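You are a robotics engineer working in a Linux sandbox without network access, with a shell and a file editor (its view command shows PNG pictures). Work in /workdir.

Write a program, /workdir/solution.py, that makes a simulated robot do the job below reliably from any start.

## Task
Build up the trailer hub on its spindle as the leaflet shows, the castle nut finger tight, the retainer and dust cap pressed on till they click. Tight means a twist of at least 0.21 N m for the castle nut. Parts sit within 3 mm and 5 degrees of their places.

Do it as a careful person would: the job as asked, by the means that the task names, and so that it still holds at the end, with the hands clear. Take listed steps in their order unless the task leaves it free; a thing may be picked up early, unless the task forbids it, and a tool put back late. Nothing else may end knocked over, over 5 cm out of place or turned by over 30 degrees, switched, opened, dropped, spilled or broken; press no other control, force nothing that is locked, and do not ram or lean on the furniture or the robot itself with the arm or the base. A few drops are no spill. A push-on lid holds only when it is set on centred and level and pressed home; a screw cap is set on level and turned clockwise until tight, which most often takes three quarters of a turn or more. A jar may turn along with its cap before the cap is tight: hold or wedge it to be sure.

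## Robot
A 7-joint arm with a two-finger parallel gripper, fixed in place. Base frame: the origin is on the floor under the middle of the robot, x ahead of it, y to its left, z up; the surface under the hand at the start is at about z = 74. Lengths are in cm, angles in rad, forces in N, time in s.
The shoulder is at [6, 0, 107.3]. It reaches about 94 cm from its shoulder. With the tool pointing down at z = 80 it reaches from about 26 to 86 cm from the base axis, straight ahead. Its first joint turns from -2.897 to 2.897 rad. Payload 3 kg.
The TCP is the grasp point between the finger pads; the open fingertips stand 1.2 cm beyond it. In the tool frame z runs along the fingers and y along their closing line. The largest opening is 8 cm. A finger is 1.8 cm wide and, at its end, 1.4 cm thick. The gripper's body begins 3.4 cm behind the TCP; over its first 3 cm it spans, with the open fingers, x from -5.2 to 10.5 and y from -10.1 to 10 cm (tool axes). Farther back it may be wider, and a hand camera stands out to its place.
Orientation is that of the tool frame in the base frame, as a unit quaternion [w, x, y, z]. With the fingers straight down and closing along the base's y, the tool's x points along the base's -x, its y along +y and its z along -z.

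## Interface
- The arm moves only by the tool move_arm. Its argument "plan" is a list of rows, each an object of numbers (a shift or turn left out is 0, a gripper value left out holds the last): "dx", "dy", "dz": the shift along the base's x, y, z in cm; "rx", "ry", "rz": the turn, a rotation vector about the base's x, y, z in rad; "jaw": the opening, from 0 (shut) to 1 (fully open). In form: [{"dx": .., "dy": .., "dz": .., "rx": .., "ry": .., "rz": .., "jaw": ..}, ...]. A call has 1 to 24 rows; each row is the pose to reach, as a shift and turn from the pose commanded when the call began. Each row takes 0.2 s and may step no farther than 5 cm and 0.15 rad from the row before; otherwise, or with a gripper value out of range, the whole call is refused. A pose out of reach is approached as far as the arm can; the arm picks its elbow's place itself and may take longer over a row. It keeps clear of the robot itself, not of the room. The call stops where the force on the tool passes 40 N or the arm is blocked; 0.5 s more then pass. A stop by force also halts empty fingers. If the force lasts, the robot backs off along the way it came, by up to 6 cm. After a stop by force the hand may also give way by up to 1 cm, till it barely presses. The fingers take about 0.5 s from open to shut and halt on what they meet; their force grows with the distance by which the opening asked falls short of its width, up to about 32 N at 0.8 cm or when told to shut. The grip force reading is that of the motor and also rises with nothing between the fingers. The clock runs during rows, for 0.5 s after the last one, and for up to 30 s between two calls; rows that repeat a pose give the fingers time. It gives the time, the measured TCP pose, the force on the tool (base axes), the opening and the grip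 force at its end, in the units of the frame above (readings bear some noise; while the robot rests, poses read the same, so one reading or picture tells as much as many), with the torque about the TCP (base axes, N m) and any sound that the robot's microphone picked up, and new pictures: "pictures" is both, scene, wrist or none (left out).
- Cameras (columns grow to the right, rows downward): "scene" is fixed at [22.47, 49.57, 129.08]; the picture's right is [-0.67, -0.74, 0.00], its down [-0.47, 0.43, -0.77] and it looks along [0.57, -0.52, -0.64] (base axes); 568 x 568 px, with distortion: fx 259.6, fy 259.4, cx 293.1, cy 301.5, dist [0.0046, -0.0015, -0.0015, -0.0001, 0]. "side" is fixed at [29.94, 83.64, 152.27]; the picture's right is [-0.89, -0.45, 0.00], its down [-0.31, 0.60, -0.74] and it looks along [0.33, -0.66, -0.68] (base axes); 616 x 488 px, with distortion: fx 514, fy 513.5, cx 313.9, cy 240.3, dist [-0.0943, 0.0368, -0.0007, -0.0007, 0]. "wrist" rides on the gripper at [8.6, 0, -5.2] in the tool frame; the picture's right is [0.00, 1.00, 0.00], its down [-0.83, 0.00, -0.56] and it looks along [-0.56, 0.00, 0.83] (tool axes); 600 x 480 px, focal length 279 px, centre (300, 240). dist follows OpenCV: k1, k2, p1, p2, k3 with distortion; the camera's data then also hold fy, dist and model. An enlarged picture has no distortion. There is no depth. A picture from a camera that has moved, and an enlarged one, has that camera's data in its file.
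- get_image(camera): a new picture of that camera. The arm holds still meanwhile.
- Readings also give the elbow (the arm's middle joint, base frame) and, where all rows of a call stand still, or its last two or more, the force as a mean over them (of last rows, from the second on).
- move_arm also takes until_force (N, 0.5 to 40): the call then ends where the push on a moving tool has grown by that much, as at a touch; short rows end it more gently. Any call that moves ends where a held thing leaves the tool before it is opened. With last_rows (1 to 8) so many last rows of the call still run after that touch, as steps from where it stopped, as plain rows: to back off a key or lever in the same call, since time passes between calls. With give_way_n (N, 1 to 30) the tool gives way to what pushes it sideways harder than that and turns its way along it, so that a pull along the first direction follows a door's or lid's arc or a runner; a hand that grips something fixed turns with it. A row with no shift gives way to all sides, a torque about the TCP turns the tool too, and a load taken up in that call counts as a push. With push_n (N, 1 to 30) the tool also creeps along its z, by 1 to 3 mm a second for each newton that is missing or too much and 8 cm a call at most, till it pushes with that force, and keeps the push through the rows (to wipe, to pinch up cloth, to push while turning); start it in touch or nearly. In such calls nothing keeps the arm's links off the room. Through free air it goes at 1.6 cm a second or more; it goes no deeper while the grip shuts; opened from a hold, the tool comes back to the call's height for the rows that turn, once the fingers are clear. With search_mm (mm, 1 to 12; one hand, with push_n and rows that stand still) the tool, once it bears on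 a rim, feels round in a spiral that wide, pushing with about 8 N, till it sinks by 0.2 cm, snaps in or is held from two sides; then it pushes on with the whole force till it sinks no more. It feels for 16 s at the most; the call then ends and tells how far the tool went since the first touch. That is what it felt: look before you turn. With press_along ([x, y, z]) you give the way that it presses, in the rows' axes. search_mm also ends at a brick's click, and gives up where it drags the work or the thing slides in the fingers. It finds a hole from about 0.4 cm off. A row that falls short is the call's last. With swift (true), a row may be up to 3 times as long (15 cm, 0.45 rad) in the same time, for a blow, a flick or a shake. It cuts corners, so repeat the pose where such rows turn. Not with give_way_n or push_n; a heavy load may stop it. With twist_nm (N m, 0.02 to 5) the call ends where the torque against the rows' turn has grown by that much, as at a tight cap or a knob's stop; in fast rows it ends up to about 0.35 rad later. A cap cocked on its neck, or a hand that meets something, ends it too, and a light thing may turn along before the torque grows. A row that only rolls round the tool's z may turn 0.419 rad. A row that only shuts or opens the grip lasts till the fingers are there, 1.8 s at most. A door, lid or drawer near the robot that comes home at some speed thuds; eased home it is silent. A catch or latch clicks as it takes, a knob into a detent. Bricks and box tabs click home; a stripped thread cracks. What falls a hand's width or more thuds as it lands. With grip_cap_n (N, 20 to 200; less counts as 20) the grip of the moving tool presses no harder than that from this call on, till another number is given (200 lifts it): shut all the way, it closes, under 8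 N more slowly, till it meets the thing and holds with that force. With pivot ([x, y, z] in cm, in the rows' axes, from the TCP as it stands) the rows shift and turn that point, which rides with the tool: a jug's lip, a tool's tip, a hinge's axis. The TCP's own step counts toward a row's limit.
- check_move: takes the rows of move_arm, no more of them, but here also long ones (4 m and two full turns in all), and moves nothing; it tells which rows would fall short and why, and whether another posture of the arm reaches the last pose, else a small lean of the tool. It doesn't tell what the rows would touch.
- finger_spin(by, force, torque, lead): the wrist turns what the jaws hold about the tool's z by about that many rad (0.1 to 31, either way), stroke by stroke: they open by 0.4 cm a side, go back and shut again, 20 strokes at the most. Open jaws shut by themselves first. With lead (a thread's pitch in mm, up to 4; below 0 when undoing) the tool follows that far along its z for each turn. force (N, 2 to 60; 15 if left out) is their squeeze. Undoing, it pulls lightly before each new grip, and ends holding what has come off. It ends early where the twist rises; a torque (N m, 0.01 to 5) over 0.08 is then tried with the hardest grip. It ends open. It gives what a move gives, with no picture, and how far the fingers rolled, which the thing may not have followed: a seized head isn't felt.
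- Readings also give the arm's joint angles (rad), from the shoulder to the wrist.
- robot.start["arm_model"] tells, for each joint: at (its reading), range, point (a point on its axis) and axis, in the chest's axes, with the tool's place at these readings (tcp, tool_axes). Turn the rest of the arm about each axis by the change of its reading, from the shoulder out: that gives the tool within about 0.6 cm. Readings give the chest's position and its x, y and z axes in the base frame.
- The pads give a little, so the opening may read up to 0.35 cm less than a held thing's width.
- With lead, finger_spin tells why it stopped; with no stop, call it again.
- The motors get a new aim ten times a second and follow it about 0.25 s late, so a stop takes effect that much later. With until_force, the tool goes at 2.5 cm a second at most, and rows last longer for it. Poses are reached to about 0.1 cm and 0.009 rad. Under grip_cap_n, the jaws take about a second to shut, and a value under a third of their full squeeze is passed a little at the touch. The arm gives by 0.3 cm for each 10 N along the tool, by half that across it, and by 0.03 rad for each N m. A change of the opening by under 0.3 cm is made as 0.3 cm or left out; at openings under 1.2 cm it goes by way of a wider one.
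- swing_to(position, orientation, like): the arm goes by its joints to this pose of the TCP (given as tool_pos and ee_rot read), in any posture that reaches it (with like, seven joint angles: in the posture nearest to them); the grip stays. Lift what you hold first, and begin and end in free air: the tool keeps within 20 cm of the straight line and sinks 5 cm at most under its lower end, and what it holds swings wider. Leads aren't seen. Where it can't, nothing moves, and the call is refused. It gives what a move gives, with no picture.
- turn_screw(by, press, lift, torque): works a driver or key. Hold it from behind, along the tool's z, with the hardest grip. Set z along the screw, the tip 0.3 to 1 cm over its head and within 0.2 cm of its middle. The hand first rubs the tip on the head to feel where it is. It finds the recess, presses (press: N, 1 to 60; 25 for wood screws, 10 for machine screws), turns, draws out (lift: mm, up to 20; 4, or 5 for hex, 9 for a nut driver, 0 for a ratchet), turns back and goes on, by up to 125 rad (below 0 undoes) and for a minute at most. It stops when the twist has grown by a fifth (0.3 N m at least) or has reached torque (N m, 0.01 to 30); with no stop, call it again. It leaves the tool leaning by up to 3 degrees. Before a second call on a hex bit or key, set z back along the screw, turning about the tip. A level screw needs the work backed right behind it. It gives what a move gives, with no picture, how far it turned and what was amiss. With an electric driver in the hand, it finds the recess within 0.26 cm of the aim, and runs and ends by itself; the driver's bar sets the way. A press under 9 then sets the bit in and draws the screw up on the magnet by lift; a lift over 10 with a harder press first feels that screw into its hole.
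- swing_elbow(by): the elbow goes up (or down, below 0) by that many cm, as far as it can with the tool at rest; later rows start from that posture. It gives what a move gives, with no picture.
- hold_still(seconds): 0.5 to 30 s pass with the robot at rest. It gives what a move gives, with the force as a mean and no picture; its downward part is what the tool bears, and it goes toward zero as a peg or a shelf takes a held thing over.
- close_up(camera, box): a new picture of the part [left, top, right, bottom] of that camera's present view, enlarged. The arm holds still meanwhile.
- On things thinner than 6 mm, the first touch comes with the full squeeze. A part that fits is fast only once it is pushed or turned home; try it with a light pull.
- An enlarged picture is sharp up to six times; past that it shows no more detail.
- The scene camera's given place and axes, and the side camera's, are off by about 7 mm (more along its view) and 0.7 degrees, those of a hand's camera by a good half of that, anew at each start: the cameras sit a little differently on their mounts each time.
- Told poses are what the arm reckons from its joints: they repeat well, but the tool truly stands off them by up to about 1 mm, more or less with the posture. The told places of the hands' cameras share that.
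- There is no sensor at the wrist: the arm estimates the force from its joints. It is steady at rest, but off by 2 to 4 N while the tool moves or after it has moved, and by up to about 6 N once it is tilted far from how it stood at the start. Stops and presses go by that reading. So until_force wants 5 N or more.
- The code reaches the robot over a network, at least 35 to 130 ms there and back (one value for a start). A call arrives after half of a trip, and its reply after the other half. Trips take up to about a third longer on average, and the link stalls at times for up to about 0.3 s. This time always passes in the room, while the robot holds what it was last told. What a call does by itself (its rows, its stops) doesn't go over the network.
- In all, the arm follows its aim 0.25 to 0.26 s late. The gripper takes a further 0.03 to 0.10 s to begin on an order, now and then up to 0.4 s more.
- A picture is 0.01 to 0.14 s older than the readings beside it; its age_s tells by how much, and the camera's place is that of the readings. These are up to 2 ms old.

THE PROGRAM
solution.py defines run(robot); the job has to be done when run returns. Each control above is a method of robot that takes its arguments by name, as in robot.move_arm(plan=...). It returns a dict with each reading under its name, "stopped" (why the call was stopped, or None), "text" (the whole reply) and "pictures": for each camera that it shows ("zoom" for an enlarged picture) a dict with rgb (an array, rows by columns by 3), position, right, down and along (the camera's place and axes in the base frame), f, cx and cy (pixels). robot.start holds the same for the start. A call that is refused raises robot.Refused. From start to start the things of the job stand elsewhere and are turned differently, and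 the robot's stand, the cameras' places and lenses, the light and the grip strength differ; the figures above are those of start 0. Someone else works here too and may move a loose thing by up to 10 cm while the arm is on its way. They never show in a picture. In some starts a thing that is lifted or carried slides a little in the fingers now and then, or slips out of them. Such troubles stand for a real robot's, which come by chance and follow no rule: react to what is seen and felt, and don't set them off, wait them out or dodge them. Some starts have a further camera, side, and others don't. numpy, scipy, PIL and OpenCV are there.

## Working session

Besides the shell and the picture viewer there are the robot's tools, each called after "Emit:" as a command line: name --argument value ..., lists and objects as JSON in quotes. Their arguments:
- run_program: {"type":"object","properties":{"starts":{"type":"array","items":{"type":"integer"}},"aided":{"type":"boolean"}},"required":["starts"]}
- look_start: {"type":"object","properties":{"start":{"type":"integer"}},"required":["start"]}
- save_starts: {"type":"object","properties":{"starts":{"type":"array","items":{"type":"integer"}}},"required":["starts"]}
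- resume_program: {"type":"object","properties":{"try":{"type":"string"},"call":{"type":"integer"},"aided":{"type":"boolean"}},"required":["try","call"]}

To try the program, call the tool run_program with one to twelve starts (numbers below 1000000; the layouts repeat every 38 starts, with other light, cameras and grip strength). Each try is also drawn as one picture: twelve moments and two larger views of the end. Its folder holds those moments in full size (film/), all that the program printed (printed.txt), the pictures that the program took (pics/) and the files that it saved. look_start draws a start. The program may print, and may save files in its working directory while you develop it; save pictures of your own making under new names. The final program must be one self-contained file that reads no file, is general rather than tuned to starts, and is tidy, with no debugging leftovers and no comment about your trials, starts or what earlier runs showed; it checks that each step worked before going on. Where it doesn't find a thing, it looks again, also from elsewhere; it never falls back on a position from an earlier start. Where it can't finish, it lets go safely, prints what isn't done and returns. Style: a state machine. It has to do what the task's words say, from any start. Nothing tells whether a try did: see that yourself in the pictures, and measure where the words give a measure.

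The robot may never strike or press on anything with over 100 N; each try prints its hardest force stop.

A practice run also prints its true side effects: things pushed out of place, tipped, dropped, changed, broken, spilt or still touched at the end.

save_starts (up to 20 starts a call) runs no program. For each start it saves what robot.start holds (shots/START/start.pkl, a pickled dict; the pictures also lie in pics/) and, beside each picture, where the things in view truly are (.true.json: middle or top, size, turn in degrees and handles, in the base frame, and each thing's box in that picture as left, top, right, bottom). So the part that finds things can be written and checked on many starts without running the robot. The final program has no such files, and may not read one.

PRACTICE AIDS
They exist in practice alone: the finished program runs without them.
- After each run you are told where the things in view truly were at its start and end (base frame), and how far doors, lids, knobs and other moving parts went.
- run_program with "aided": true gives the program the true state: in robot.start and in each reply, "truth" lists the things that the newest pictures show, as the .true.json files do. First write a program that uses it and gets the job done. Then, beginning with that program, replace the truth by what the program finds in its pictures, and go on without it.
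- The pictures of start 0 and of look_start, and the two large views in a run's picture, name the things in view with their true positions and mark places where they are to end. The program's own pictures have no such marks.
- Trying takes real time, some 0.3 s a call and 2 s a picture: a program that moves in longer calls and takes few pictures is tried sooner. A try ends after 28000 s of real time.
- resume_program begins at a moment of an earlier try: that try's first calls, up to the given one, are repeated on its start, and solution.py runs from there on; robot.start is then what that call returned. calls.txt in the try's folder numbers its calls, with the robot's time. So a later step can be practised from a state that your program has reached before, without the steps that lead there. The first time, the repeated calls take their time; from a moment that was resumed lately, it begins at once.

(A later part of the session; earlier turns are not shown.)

View /tmp/m1.png

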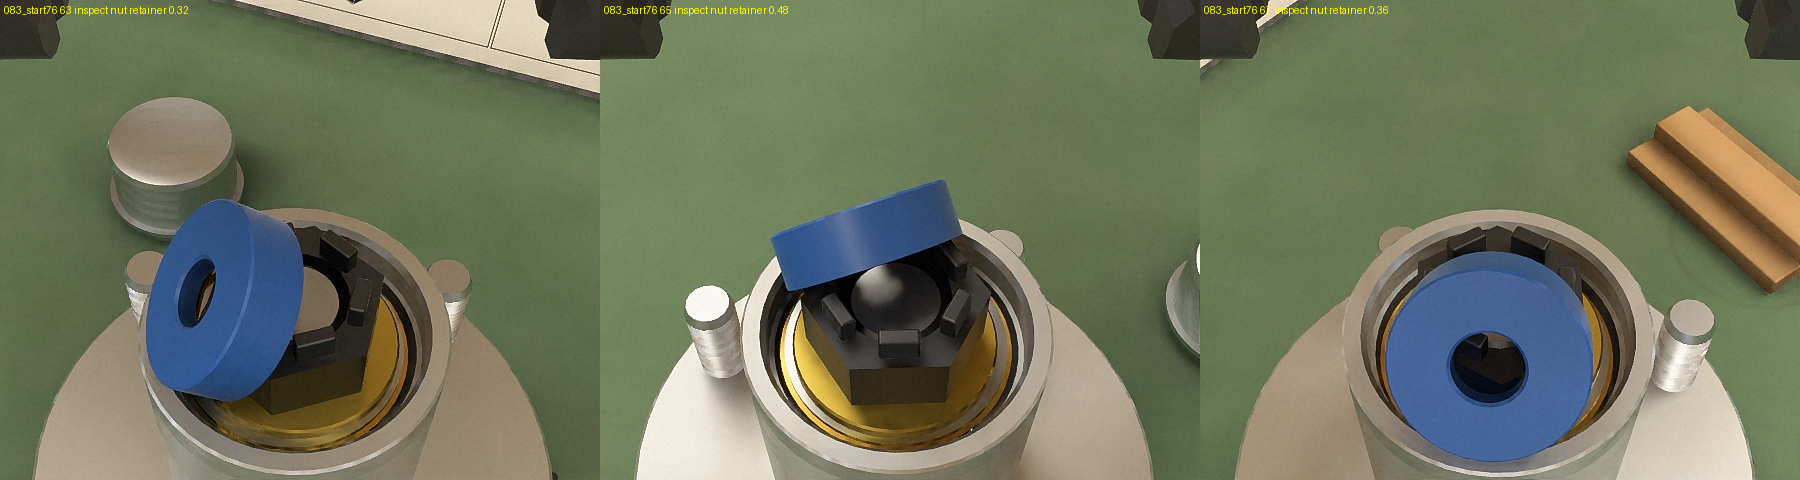

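```bash
cd /workdir && ls && wc -l src/*.py && cat src/d_job.py
```

```text
dev
fallback_v2.py
pics
runs
shots
solution.py
src
src_v1
src_v2
src_v3
start0
  479 src/a_vision.py
  183 src/b_arm.py
  245 src/c_plan.py
  587 src/d_job.py
 1494 total


# ---------------------------------------------------------------- the job

SPINDLE_TOP = BENCH + SPINDLE.height
HUB_RIM = BENCH + WHEEL_HUB.seat + HUB.height
CLEAR_HEIGHT = SPINDLE_TOP + 6.0         # with the TCP this high the hand passes over everything
SURVEY_HEIGHT = BENCH + 36.0
HOME = (-24, 0)                          # viewpoints lie so far ahead of and to the left of the spindle
VIEWPOINTS = [HOME, (-2, 0), (-12, 22), (-12, -22), (-36, 18), (-36, -18)]
NUT_TORQUE, NUT_PITCH = 0.35, 1.5
TRIES_PER_PART = 20


class GiveUp(Exception):
    """The job can't be finished."""


def best_sighting(sightings):
    """The (part, pose) that the picture confirms best."""
    return max(sightings, key=lambda sighting: sighting[1].match)


class Job:
    """The state machine. Each state is a method that does one step, checks it and names the next state."""

    def __init__(self, robot):
        self.robot, self.arm = robot, Arm(robot)
        self.eye = Eye(self.arm)
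        self.spindle = self.leaflet = self.chart = self.posture = None
        self.todo = list(PARTS)
        self.wanted = self.part = PARTS[0]     # the part that is due, and the one that is dealt with now
        self.places = {}                 # where the loose parts lie
        self.unconfirmed = []            # places where a part seemed to lie, but didn't show from close by
        self.tries = dict.fromkeys(PARTS, 0)
        self.failed = []                 # poses of the tool that came to nothing
        self.grasp = None
        self.held = None                 # the part's pose in the tool frame
        self.secured = False             # the part has been screwed tight or pressed home

    def run(self):
        state = self.find_spindle
        try:
            while state:
                try:
                    state = state()
                except (Interrupted, self.robot.Refused):
                    self.count_try()
                    state = self.recover
        except GiveUp as reason:
            self.stop(reason)

    # ---- what is known about the bench

    @property
    def fitted(self):
        return [part for part in PARTS if part not in self.todo]

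    @property
    def missing(self):
        """The parts to look for. One that has been sought in vain can wait till it is due."""
        return [part for part in self.todo if part not in self.places and (self.tries[part] < 3 or part is self.todo[0])]

    @property
    def holding(self):
        return bool(self.held) and not self.arm.lost_hold and self.arm.opening > self.part.width / 2

    @property
    def hub(self):
        """The hub's pose, loose or fitted, or None."""
        return self.seat_of(WHEEL_HUB) if WHEEL_HUB in self.fitted else self.places.get(WHEEL_HUB)

    @property
    def floor(self):
        """The lowest that the TCP can go over the spindle."""
        return HUB_RIM + TIP + 0.1 if WHEEL_HUB in self.fitted else SPINDLE_TOP - 3.0

    @property
    def carrying_height(self):
        return max(CLEAR_HEIGHT - 1, SPINDLE_TOP + 3.0 + self.held.foot[2])

    def work_axes(self, roll=0.0):
        return tool_axes(bearing(self.spindle.foot) + roll)

    def seat_of(self, part):
        return Pose(self.spindle.foot + part.seat * UP)

    def hiders(self):
        """What stands on the plate and may hide an edge."""
        return [(SPINDLE.inside, self.spindle)] + [(part.shape.inside, self.seat_of(part)) for part in self.fitted]

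    def supports(self, part, point):
        """The heights of what the part may lie on near that point."""
        heights = [BENCH, BENCH + REST_HEIGHT] if part.shape is WASHER else [BENCH]
        if level_distance(point, self.spindle.foot) < 9:
            heights.append(BENCH + PLATE_HEIGHT)
        if part is not WHEEL_HUB and self.hub and level_distance(point, self.hub.foot) < 7:
            heights.append(self.hub.foot[2] + FLANGE_HEIGHT)
        return heights

    def surroundings(self, without=(), fitted=()):
        """What is in the hand's way, without some loose parts, and with some more parts on the spindle."""
        middle = self.spindle.foot[:2]
        columns = [(*middle, 1.25, SPINDLE_TOP - 1.5), (*middle, 0.95, SPINDLE_TOP), (*middle, 3.5, BENCH + 3.8)]
        columns += [(*corner[:2], 1.6, BENCH + 0.8)
                    for corner in self.spindle.place(box_points((-3.6, 3.6), (-5.6, 5.6), (0, 0), 3.6))]
        for part in PARTS:
            if part in self.fitted or part in fitted:
                columns += part.columns(self.seat_of(part))
            if part in self.places and part not in without:
                columns += part.columns(self.places[part])
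        return Surroundings(columns, self.leaflet, self.failed)

    def grasp_of(self, part, without=(), fitted=()):
        """The cheapest way to get at the loose part."""
        place, surroundings = self.places[part], self.surroundings((part, *without), fitted)
        options = [plan_tipping(part.shape, place, surroundings)] if place.lying else []
        if not (place.lying and part is WHEEL_HUB):
            options.append(plan_grasp(part, place, surroundings))
        return min(options, key=lambda grasp: grasp.cost)

    # ---- looking

    def sight_spindle(self, reach):
        """A view of the spindle, its pose there, and the points of it that show, with their pixels."""
        view = self.eye.close(SPINDLE, self.spindle, reach + 0.5)
        shifts = lattice(*[(way, reach, reach / 8) for way in np.eye(3)])
        pose = locate(view, SPINDLE, [self.spindle], shifts, freedom(0.5, 0.5, 0.5, 0.015, 0.015, 0.03), blur=2.5)
        points = view.visible(SPINDLE, pose)[0]
        return view, pose, points, view.project(pose.place(points))

    def sight_leaflet(self, chart):
        """The leaflet's foot is where the bench's green ends behind the spindle."""
        strips = self.spindle.place(lattice((ACROSS, 14, 1.0))[:, None] + np.outer(np.arange(8, 34, 0.25), ALONG))
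        green = cv2.blur(chart.view.sample(chart.colours["green"], strips), (5, 1)) > 0.5
        ends = 8 + 0.25 * (green * np.arange(green.shape[1])).max(1)
        return Pose(self.spindle.place(np.percentile(ends, 60) * ALONG), self.spindle.axes)

    def fit_near(self, view, part, poses, reach):
        """The loose part's pose, within that level distance of one of these poses, which are alike in tilt."""
        slack = 0.05 * (np.sin(poses[0].tilt) > 0.01)
        ways = freedom(0.3, 0.3, 0.08 + 2 * slack, slack, slack, 0.1 if part.shape.period else slack)
        return locate(view, part.shape, poses, level_grid(reach, 0.1), ways, self.hiders(), blur=2.5, starts=2)

    def fit_resting(self, view, part, point, reach, tilts):
        """The loose part's pose, if it shows near that point and rests at one of these tilts."""
        shape, sight, fits = part.shape, view.camera()[0] - point, []
        for support, tilt in product(self.supports(part, point), tilts):
            middle = point + sight * (support + shape.depth(tilt) - point[2]) / sight[2]
            fits.append(self.fit_near(view, part, poses_at_tilt(shape, middle, tilt), reach))
        pose = best_of(fits)
        if on_rest(part, pose):
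            pose.axes = turn(rail_yaw(view, pose) * UP)
        return pose

    def sight_loose(self, parts, guess, reach, fallen=True):
        """Which of these parts lies near the guess, and how: (part, pose). It may have fallen over."""
        shape = parts[0].shape
        view, point = self.eye.close(shape, guess, reach + (3.5 if shape is WASHER else 1.0)), guess.middle(shape)
        best = best_sighting([(part, self.fit_resting(view, part, point, reach, [0.0])) for part in parts])
        for kind, least_hint in enumerate((0.0, 0.25) if fallen else ()):
            if least_hint <= best[1].match < SURE_MATCH:
                other = best_sighting([(part, self.fit_resting(view, part, point, reach + 0.5, part.shape.tilts[kind]))
                                       for part in parts])
                best = other if other[1].match > best[1].match + 0.1 else best
        return best

    def believes(self, part, pose):
        """Whether the sighting is good enough. Where one has misled before, it has to be better."""
        return pose.match > GOOD_MATCH + 0.07 * sum(part.lies_alike(pose, other) for other in self.unconfirmed)

    def update_places(self, chart):
        """Checks the places of the loose parts against a wide picture, and looks closer at what is new."""
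        ahead, aside, _ = np.moveaxis(self.leaflet.local(chart.grid), -1, 0)
        allowed = ((ahead < 0) | (np.abs(aside) > 30)) & (level_distance(chart.grid, self.spindle.foot) > 3.5)
        candidates = {look: chart.places(look, allowed) for look in LOOKS if look in [p.look for p in self.todo]}
        seen = {part for part in self.todo if part in self.places
                and any(level_distance(foot, self.places[part].foot) < 1.2 for _, foot in candidates[part.look])}
        for fallen, look in product((False, True), candidates):
            for score, foot in candidates[look]:
                unseen = [part for part in self.todo if part.look == look and part not in seen]
                if not unseen or (fallen or score < 0.5) and all(part in self.places for part in unseen):
                    break
                if any(level_distance(foot, self.places[part].foot) < part.shape.radius + 1 for part in seen):
                    continue
                guess = Pose(foot + UP * (REST_HEIGHT if look == "washer" else 0))
                part, pose = self.sight_loose(unseen, guess, 2.0 if look == "hub" else 1.2, fallen)
                if part in self.places and level_distance(pose.foot, self.places[part].foot) > 3:
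                    for twin in set(unseen) - set(self.places):    # the bearings differ only by which end is up
                        part, pose = twin, pose.overturned(part.shape)
                if self.believes(part, pose):
                    self.places[part] = pose
                    seen.add(part)

    def sight_held(self):
        """Measures how the part sits in the fingers. Tells whether it shows there."""
        part, hand = self.part, self.arm.pose
        squash = np.diag([1, min((self.arm.opening + 0.06) / part.width, 1) if part.squash else 1, 1])
        along, across, out = hand.axes.T
        guess = Pose(hand.place(self.held.foot * [1, 0, 1]), hand.axes @ squash @ self.held.axes)
        view = self.eye.close(part.shape, guess, 1.0)
        poses = [guess.moved(part.shape, np.r_[0.9 * out, swing * across]) for swing in span(0.48, 0.08)]
        shifts = lattice((along, 0.9, 0.07), (across, 0.1, 0.1), (out, 1.5, 0.07))
        ways = freedom(0.2, 0.05, 0.1, 0.02, 0.03, 0.05 * bool(part.shape.period), hand.axes)
        pose = locate(view, part.shape, poses, shifts, ways, self.hiders(), starts=6)
        if pose.match > GOOD_MATCH:
            self.held = Pose(hand.local(pose.foot), np.linalg.inv(hand.axes @ squash) @ pose.axes)
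        return pose.match > GOOD_MATCH

    def fit_seated(self, part):
        """The part's pose if it is level on the spindle, at or a little over its seat."""
        shape, seat = part.shape, self.seat_of(part)
        shifts = lattice((ALONG, 0.1, 0.05), (ACROSS, 0.1, 0.05), (UP, 1.1, 0.08)) + 0.8 * UP
        ways = freedom(0.03, 0.03, 0.2, 0.02, 0.02, 0.05 * bool(shape.period))
        poses = poses_at_tilt(shape, seat.middle(shape), 0.0)
        return locate(self.eye.close(shape, seat, 1.0), shape, poses, shifts, ways, self.hiders())

    def fit_hanging(self, part):
        """The part's pose if it hangs anywhere on the spindle, level or not. On the hub it may lie at any tilt."""
        shape, seat = part.shape, self.seat_of(part)
        reach, steepest = (1.5, max(shape.tilts[0])) if WHEEL_HUB in self.fitted else (1.0, 0.6)
        lifts = np.arange(0.2, max(SPINDLE.height - part.seat, 1.0) + 1.5, 2.0)
        view = self.eye.close(shape, Pose(seat.foot + lifts.mean() * UP), 0.5 + reach + 0.6 * lifts.mean())
        poses = [pose for lift, tilt in product(lifts, np.arange(0, steepest + 0.01, np.pi / 16))
                 for pose in poses_at_tilt(shape, seat.middle(shape) + lift * UP, tilt)]
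        shifts = lattice((ALONG, reach, 0.125), (ACROSS, reach, 0.125), (UP, 1.0, 0.2))
        return locate(view, shape, poses, shifts, freedom(0.2, 0.2, 0.2, 0.07, 0.07, 0.1), self.hiders(), 3.0, starts=6)

    def sight_fitted(self, part):
        """The part's pose on the spindle, or None. What isn't plain to see has to show from two sides."""
        doubtful = []
        for roll in (0.0, 1.3, -1.3):
            self.arm.travel(at_height(self.spindle.foot, CLEAR_HEIGHT + 1), self.work_axes(roll), CLEAR_HEIGHT)
            seated = self.fit_seated(part)
            if seated.match > SURE_MATCH:
                return seated
            hanging = self.fit_hanging(part)
            pose = hanging if hanging.match > seated.match + 0.1 else seated
            if pose.match > GOOD_MATCH:
                if any(part.lies_alike(pose, other) for other in doubtful):
                    return pose
                doubtful.append(pose)
        return None

    # ---- states

    def find_spindle(self):
        for angle in (None, 0.4, -0.1, 0.9, -0.6, 1.4):
            if angle is not None:
                self.arm.travel(at_height(SHOULDER + 33 * heading(angle), SURVEY_HEIGHT), tool_axes(angle), SURVEY_HEIGHT)
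            for _, foot in BenchMap(self.eye.wide()).places("spindle"):
                view = self.eye.close(SPINDLE_AND_PLATE, Pose(foot), 4.0)
                poses = [Pose(foot, turn(yaw * UP)) for yaw in bearing(foot) + span(np.pi / 2, 0.05)]
                pose = locate(view, SPINDLE_AND_PLATE, poses, level_grid(3.5, 0.2), freedom(1, 1, 0.4, 0.007, 0.007, 0.1),
                              blur=2.5, reaches=(6, 4, 4))
                if pose.match > FAINT_MATCH:
                    self.spindle = Pose(at_height(pose.foot, BENCH), turn(pose.yaw * UP))
                    return self.calibrate
        raise GiveUp("the spindle wasn't found")

    def calibrate(self):
        """Looks at the spindle from several sides, to learn its place and the camera's."""
        facing, sightings = bearing(self.spindle.foot), []
        for back, above, roll in ((16, 17, 0), (0, 12, -1.5), (0, 8, 2.6), (0, 2, 1.5), (0, 2, -1.2), (0, 1, 0)):
            position = at_height(self.spindle.foot - back * heading(facing), SPINDLE_TOP + above)
            with suppress(Interrupted):
                self.arm.travel(position, tool_axes(facing + roll), position[2])
                sighting = self.sight_spindle(1.0 if len(sightings) < 3 else 0.4)
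                if sighting[1].match > FAINT_MATCH:
                    sightings.append(sighting)
                    self.spindle = self.eye.calibrate(sightings)
< truncated lines 289-305 >
...f):
        """Looks for a missing part where its colours don't give it away: on the spindle, the plate and the hub."""
        part = self.part = self.missing[0]
        self.count_try()
        if self.sight_fitted(part):
            return self.inspect
        centres = [self.spindle.foot] + ([self.hub.foot + FLANGE_HEIGHT * UP] if self.hub else [])
        for centre, roll in product(centres, (0.0, 2.6)):
            self.arm.travel(at_height(centre, CLEAR_HEIGHT + 6), tool_axes(bearing(centre) + roll), CLEAR_HEIGHT)
            spots = [centre + radius * heading(angle) for radius in ((5, 9) if centre is centres[0] else (5,))
                     for angle in np.linspace(0, 2 * np.pi, radius + 4, endpoint=False)]
            poses = [self.sight_loose([part], Pose(spot), 1.8)[1] for spot in spots]
            poses = [pose for pose in poses if self.believes(part, pose) and not self.eye.sees_edge_on(pose)]
            if poses:
                self.places[part] = best_of(poses)
                break
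        if self.todo[0] not in self.places:
            raise GiveUp(f"the {self.todo[0].name} wasn't found")
        return self.choose

    def choose(self):
        """Picks the next part. Before it come a part that the hub would shut in, and one that is in the way."""
        def shut_in(part):
            return self.grasp_of(part, movable, [WHEEL_HUB]).cost > self.grasp_of(part, movable).cost + 2

        def room_left_by(part):
            alone = Surroundings(part.columns(self.places[part]), self.leaflet, [])
            return alone.room(hand.foot[None], hand.axes[None], self.wanted.opening)

        movable = [part for part in self.todo if part in self.places and self.tries[part] < 4]
        self.wanted = WHEEL_HUB if self.hub and self.hub.lying else self.todo[0]
        if self.wanted is WHEEL_HUB and not self.hub.lying:
            self.wanted = next((part for part in movable if part is not WHEEL_HUB and shut_in(part)), WHEEL_HUB)
        self.part, free = self.wanted, self.grasp_of(self.wanted, movable)
        if free.cost < min(self.grasp_of(self.wanted).cost - 4, NO_WAY):
            hand = free.tool_pose(self.wanted, self.places[self.wanted])
            self.part = min((part for part in movable if part is not self.wanted), key=room_left_by)
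        return self.approach

    def approach(self):
        """Hovers over the part and looks again, since it may have been moved."""
        part = self.part
        self.count_try()
        self.arm.jaws(part.opening)
        for _ in range(4):
            place, self.grasp = self.places[part], self.grasp_of(part)
            if self.grasp.cost >= NO_WAY:
                raise GiveUp(f"the {part.name} is out of reach")
            self.failed.append(self.grasp.tool_pose(part, place))
            self.arm.travel(self.failed[-1].foot + 7 * UP, self.grasp.axes, CLEAR_HEIGHT)
            pose = self.places[part] = self.sight_loose([part], place, 1.5)[1]
            if pose.match < GOOD_MATCH:
                self.unconfirmed.append(place)
                break
            self.failed.pop()
            if part.lies_alike(pose, place):
                return self.tip_up if self.grasp.stroke else self.grip
        del self.places[part]
        return self.survey

    def tip_up(self):
        """Pushes a part that lies on its side back on to its foot."""
        arm, start = self.arm, self.grasp.tool_pose(self.part, self.places.pop(self.part))
        self.failed.append(start)
        arm.jaws(0)
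        if not arm.lower(start.foot, start.axes, step=0.5):
            raise Interrupted("the fingers met something")
        arm.follow([np.r_[start.foot + shift, arm.aim[3:]] for shift in self.grasp.stroke], until_force=25)
        arm.rise(CLEAR_HEIGHT)
        self.let_go()
        return self.survey

    def grip(self):
        """Measures the part once more from close by, and takes it."""
        part, place = self.part, self.places.pop(self.part)
        self.failed.append(self.grasp.tool_pose(part, place))
        if not self.arm.lower(self.failed[-1].foot + 1.5 * UP, self.grasp.axes, step=0.5):
            raise Interrupted("the hand met something")
        place = self.fit_near(self.eye.close(part.shape, place, 1.3), part, [place], 0.6)
        if place.match < GOOD_MATCH:
            raise Interrupted("the part isn't there")
        self.close_on(place)
        self.failed.pop()
        self.arm.go(self.arm.position + 2 * UP, step=1.0)
        return self.carry if part is self.todo[0] and self.grasp.direct else self.set_down

    def set_down(self):
        """Stands the part on a free spot as upright as the hand can, to grip it from straight above."""
        arm = self.arm
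        surroundings = self.surroundings(fitted=[WHEEL_HUB])
        if self.wanted in self.places:
            surroundings.columns.append((*self.places[self.wanted].foot[:2], 11.0, BENCH - 5))   # keeps the way to it free
        pose = plan_set_down(self.part, self.held, arm.pose, self.chart, surroundings)
        if not pose:
            raise GiveUp(f"there is no room to put down the {self.part.name}")
        self.failed.append(pose)
        arm.travel(pose.foot + 3 * UP, pose.axes, self.carrying_height)
        self.failed.pop()
        arm.lower(pose.foot - 0.7 * UP, pose.axes, slack=1.3)
        axis = arm.axes @ self.held.axis
        if axis[2] < 0.3 and self.part.shape is not WIDE_END_UP:
            # It would fall back from its edge. Dragged over its rim, it swings on in the fingers.
            arm.move(arm.position - 1.8 * unit(axis * [1, 1, 0]), axes_of(arm.aim[3:] * [0.8, 0.8, 1]), step=0.1,
                     push_n=18, press_along=[0, 0, -1])
        self.let_go()
        arm.go(arm.position - 3 * arm.axes[:, 2], step=1.0)
        return self.survey

    def carry(self):
        """Brings the part over the spindle and measures how it sits in the fingers."""
        for roll, lift in ((0.0, 0), (1.2, 0), (-1.0, 6)):
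            height = self.carrying_height + lift
            self.arm.travel(at_height(self.spindle.foot, height), self.work_axes(roll), height)
            if abs(self.arm.joints[2] - self.posture[2]) > 1.0:
                self.go_to_viewpoint(HOME)
                self.arm.travel(at_height(self.spindle.foot, height), self.work_axes(roll), height + 5)
            if not self.holding:
                break
            if self.sight_held():
                return self.put_on if self.held.axis[2] < -np.cos(0.35 + self.part.slant) else self.set_down
        return self.recover

    def put_on(self):
        """Lowers the part over the spindle as far as the hand can follow, or till it bears.
        A ring that catches on an edge tips in the fingers: it is levelled and tried nearer to that edge."""
        arm, part, middle = self.arm, self.part, self.spindle.foot
        top = max([SPINDLE_TOP] + [self.seat_of(other).foot[2] + other.shape.height for other in self.fitted])
        arm.go(*self.tool_pose_for(at_height(middle, top + 0.8)), step=1.0, settle=1)
        for force in (6, 7, 8, 10, 12, 15):
            position, axes = self.tool_pose_for(at_height(middle, BENCH + part.touch))
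            arm.feel_down(at_height(position, max(position[2] - 0.5, self.floor)), axes, force)
            if not self.holding:
                return self.recover
            if arm.position[2] < max(position[2], self.floor) + 0.25:
                return {"slip": self.release, "screw": self.screw, "press": self.press}[part.fitting]
            if not self.sight_held():
                break
            foot, lean = arm.pose.place(self.held.foot), (arm.axes @ self.held.axis) * [1, 1, 0]
            middle = foot - 0.03 * unit(lean) * (0.03 < np.linalg.norm(lean) < 0.2)
            arm.go(*self.tool_pose_for(middle + 0.8 * UP), step=0.5, settle=1)
        self.count_try()
        return self.carry

    def release(self):
        self.let_go()
        return self.inspect

    def screw(self):
        for _ in range(4):
            stopped = self.arm.spin(1, NUT_TORQUE, NUT_PITCH)
            if stopped:
                self.secured = "torque asked" in stopped
                break
        self.let_go()
        return self.inspect

    def press(self):
        """Presses the held part on, harder and harder till it clicks."""
        for force in (10, 20, 30, 30):
            if not self.arm.heard_click:
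                self.arm.push(force)
        self.secured = self.arm.heard_click
        self.arm.push(1)
        return self.release

    def press_top(self):
        """Presses the part home with the shut fingertips, which can press harder than a grip."""
        top = self.seat_of(self.part).place((self.part.shape.height + TIP) * UP)
        self.arm.jaws(0)
        self.arm.travel(top + 1.5 * UP, self.work_axes(), CLEAR_HEIGHT)
        self.arm.feel_down(top - 1.5 * UP, force=38, step=0.15)
        self.secured = True
        self.arm.rise(CLEAR_HEIGHT)
        self.let_go()
        return self.inspect

    def inspect(self):
        """Checks that the part is in its place."""
        part = self.part
        pose = self.sight_fitted(part)
        if "pop" in self.arm.sounds:
            self.secured, self.arm.sounds = False, ""
            if not pose and part is DUST_CAP:    # it may have taken the retainer with it
                self.part = NUT_RETAINER
                self.todo.insert(0, NUT_RETAINER)
                return self.inspect
        if not pose:
            return self.survey
        gap, level = pose.foot[2] - self.seat_of(part).foot[2], pose.tilt < 0.07
        sunk = pose.middle(part.shape)[2] + part.shape.depth(np.pi - pose.tilt) < self.floor - TIP + 0.3
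        if part is self.todo[0]:
            if level and gap < 0.22 and (self.secured or part.fitting == "slip") or sunk:
                self.places.pop(part, None)
                self.todo.remove(part)   # a ring that has sunk out of the fingers' reach is seated by the next part
                return self.survey if self.todo else self.finish
            if level and gap < 0.7 and part.fitting == "press" and not self.secured:
                return self.press_top
        self.count_try()
        self.grasp = plan_grasp(part, pose, self.surroundings(), self.floor)
        self.places[part] = pose
        return self.take_off

    def take_off(self):
        """Takes back the part that sits wrongly on the spindle."""
        arm, part, place = self.arm, self.part, self.places.pop(self.part)
        if self.grasp.cost >= NO_WAY:
            raise GiveUp(f"the {part.name} sits wrongly and can't be gripped")
        self.failed.append(self.grasp.tool_pose(part, place))
        arm.jaws(part.opening)
        arm.travel(self.failed[-1].foot + 3 * UP, self.grasp.axes, CLEAR_HEIGHT)
        self.close_on(place)
        self.failed.pop()
        if part.fitting == "screw" and place.foot[2] < SPINDLE_TOP - 0.2:
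            for _ in range(4):
                arm.spin(-1, 3 * NUT_TORQUE, NUT_PITCH)
                if arm.opening < part.width + 0.5:
                    break
            arm.jaws(0)
        arm.go(arm.position + 2 * UP, step=0.5)
        return self.carry if part is self.todo[0] and self.grasp.direct else self.set_down

    def recover(self):
        """After a mishap: puts down what is still held, or else looks where the part has got to."""
        where = self.arm.position
        if not self.holding:
            self.let_go()
        if self.arm.stuck:
            self.arm.unwind(CLEAR_HEIGHT)
        if self.holding:
            return self.set_down
        self.arm.rise(CLEAR_HEIGHT)
        if not self.leaflet:
            return self.find_spindle
        return self.inspect if level_distance(where, self.spindle.foot) < 6 else self.survey

    def finish(self):
        self.arm.move(at_height(self.arm.position, SURVEY_HEIGHT))
        print("The hub is built up.")

    # ---- helpers of the states

    def count_try(self):
        self.tries[self.part] += 1
        if self.tries[self.part] > TRIES_PER_PART:
            raise GiveUp(f"the {self.part.name} couldn't be fitted")

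    def close_on(self, place):
        """Lowers the open fingers round the part and shuts them on it."""
        part, arm, goal = self.part, self.arm, self.grasp.tool_pose(self.part, place)
        arm.go(goal.foot + 1.5 * UP, goal.axes, step=1.0)
        if not arm.lower(goal.foot, goal.axes):
            raise Interrupted("the fingers met something")
        arm.jaws(part.width - part.squash if part.squash else 0)
        if abs(arm.opening - part.width + part.squash) > 0.6:
            raise Interrupted("the fingers missed the part")
        self.held = pose_about(part.shape, arm.pose.local(place.middle(part.shape)) * [1, 0, 1], arm.axes.T @ place.axes)
        arm.sounds, arm.lost_hold, self.secured = "", False, False

    def tool_pose_for(self, foot):
        """The tool's position and axes with the held part level and its foot at that point."""
        axes = turn(-lean_of(self.work_axes() @ self.held.axis)) @ self.work_axes()
        return foot - axes @ self.held.foot, axes

    def let_go(self):
        """Opens the fingers. A pad that clings to the part drags the hand aside, and is twisted off."""
        arm, hand = self.arm, self.arm.pose
        if self.holding:
            arm.jaws(self.part.width + 1.0)
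            for roll in (0.3, -0.3, 0.6):
                if level_distance(arm.position, hand.foot) > 0.25:
                    arm.move(hand.foot, turn(roll * UP) @ hand.axes)
        arm.jaws(self.part.width + 2.3)
        self.held = None

    def go_to_viewpoint(self, viewpoint):
        """The tool truly stands a little off its told pose, differently in each posture of the arm.
        So at home the arm goes back to the posture that it had after the calibration."""
        out = (self.spindle.place(np.r_[viewpoint, 0]) - SHOULDER) * [1, 1, 0]
        position = at_height(SHOULDER + unit(out) * np.clip(np.linalg.norm(out), 30, 72), SURVEY_HEIGHT)
        self.arm.travel(position, tool_axes(self.spindle.yaw), CLEAR_HEIGHT + 4 * self.holding)
        if self.posture is None:
            self.posture = self.arm.joints
        elif viewpoint == HOME and abs(self.arm.joints[2] - self.posture[2]) > 0.2:
            self.arm.swing(self.arm.pose, self.posture)

    def stop(self, reason):
        """Puts down what is held, takes the hand away and tells what isn't done."""
        with suppress(GiveUp, Interrupted, self.robot.Refused):
            if self.holding:
                self.set_down()
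        with suppress(Interrupted, self.robot.Refused):
            if self.holding:
                self.arm.feel_down(at_height(self.arm.position, BENCH))
            self.let_go()
            self.arm.rise(CLEAR_HEIGHT)
        print(f"Stopped: {reason}. Not fitted: {', '.join(part.name for part in self.todo)}.")


def run(robot):
    Job(robot).run()
```

```bash
cd /workdir && sed -n 280,310p src/d_job.py; grep -n "def fit_hanging" -A16 src_v3/d_job.py; cat /tmp/t5.py; cat dev/o_fault.py; cat dev/build.py
```

```text
            chart = BenchMap(self.eye.wide())
            if viewpoint == HOME:
                self.chart, self.leaflet = chart, self.leaflet or self.sight_leaflet(chart)
            self.update_places(chart)
            if not self.missing:
                return self.choose
        return self.hunt

    def hunt(self):
        """Looks for a missing part where its colours don't give it away: on the spindle, the plate and the hub."""
        part = self.part = self.missing[0]
        self.count_try()
        if self.sight_fitted(part):
            return self.inspect
        centres = [self.spindle.foot] + ([self.hub.foot + FLANGE_HEIGHT * UP] if self.hub else [])
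        for centre, roll in product(centres, (0.0, 2.6)):
            self.arm.travel(at_height(centre, CLEAR_HEIGHT + 6), tool_axes(bearing(centre) + roll), CLEAR_HEIGHT)
            spots = [centre + radius * heading(angle) for radius in ((5, 9) if centre is centres[0] else (5,))
                     for angle in np.linspace(0, 2 * np.pi, radius + 4, endpoint=False)]
            poses = [self.sight_loose([part], Pose(spot), 1.8)[1] for spot in spots]
            poses = [pose for pose in poses if self.believes(part, pose) and not self.eye.sees_edge_on(pose)]
            if poses:
                self.places[part] = best_of(poses)
                break
        if self.todo[0] not in self.places:
            raise GiveUp(f"the {self.todo[0].name} wasn't found")
        return self.choose

    def choose(self):
        """Picks the next part. Before it come a part that the hub would shut in, and one that is in the way."""
        def shut_in(part):
209:    def fit_hanging(self, part):
210-        """The part's pose if it hangs anywhere on the spindle, level or not."""
211-        shape, seat = part.shape, self.seat_of(part)
212-        lifts = np.arange(1.0, max(SPINDLE.height - part.seat, 0.5) + 1.5, 2.0)
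213-        view = self.eye.close(shape, Pose(seat.foot + lifts.mean() * UP), 1.5 + 0.6 * lifts.mean())
214-        poses = [pose for lift, tilt in product(lifts, (0.0, 0.2, 0.4, 0.6))
215-                 for pose in poses_at_tilt(shape, seat.middle(shape) + lift * UP, tilt)]
216-        shifts = lattice((ALONG, 1.0, 0.125), (ACROSS, 1.0, 0.125), (UP, 1.0, 0.2))
217-        return locate(view, shape, poses, shifts, freedom(0.2, 0.2, 0.2, 0.07, 0.07, 0.1), self.hiders(), 3.0, starts=6)
218-
219-    def sight_fitted(self, part):
220-        """The part's pose on the spindle, or None. What isn't plain to see has to show from two sides."""
221-        doubtful = []
222-        for roll in (0.0, 1.3, -1.3):
223-            self.arm.travel(at_height(self.spindle.foot, CLEAR_HEIGHT + 1), self.work_axes(roll), CLEAR_HEIGHT)
224-            seated = self.fit_seated(part)
225-            if seated.match > SURE_MATCH:
import sys; sys.path.insert(0,'/workdir/dev')
from lab import *
cases=[('083_start76',i) for i in (63,65,67,7,9,21,23,46,48)]+[('061_start55',22),('061_start55',24),('081_start55',5)]
for run,i in cases[int(sys.argv[1])::2]:
    l=load(run)[i]; j,v=job_of(l); t0=time.time(); p=j.fit_hanging(j.part); t=truth_of(l,j.part,p.middle(j.part.shape))
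    print(run,i,j.part.name,'m %.2f tilt %.0f'%(p.match,np.degrees(p.tilt)),t and (t['tilt'],p.middle(j.part.shape)-t['centre']),'t %.0f'%(time.time()-t0),flush=True)

FAULTS={3:[0.9],4:[1.0],5:[0.0,'half',0.6],6:[0.7,0.0],7:[0.9,0.0]}
_put_on=Job.put_on
def _faulty(self):
    todo=FAULTS.get(PARTS.index(self.part))
    if not todo: return _put_on(self)
    f=todo.pop(0); a=self.arm; print(f'   !! Interrupted FAULT{f}')
    if f=='half':
        nxt=_put_on(self); a.read(self.robot.finger_spin(by=12,force=15,torque=0.35,lead=1.5)); self.let_go(); return self.inspect
    top=max([SPINDLE_TOP]+[self.seat_of(o).foot[2]+o.shape.height for o in self.fitted])
    mid=self.spindle.foot+f*heading(2.0+PARTS.index(self.part))
    a.go(*self.tool_pose_for(at_height(mid,top+0.8)),step=1.0,settle=1)
    p,ax=self.tool_pose_for(at_height(mid,BENCH+self.part.touch+0.1))
    a.feel_down(at_height(p,max(p[2],self.floor)),ax)
    self.let_go()
    return self.recover
Job.put_on=_faulty
import sys,re
src=''.join(open(f'/workdir/src/{n}.py').read() for n in ('a_vision','b_arm','c_plan','d_job'))
open('/workdir/dev/prog.py','w').write(src)
if 'final' not in sys.argv:
    st=src[src.index('# ---- states'):]
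    if '# ---- helpers' in st: st=st[:st.index('# ---- helpers')]
    states=[n for n in re.findall(r'    def (\w+)\(self\):',st) if n!='let_go']
    src+='\nSTATES_FOR_HOOK='+repr(states)+open('/workdir/dev/hook.py').read()
    for a in sys.argv[1:]:
        src+='\n'+open(a).read()
open('/workdir/solution.py','w').write(src)
compile(src,'solution.py','exec'); print('built',len(src.splitlines()))
```

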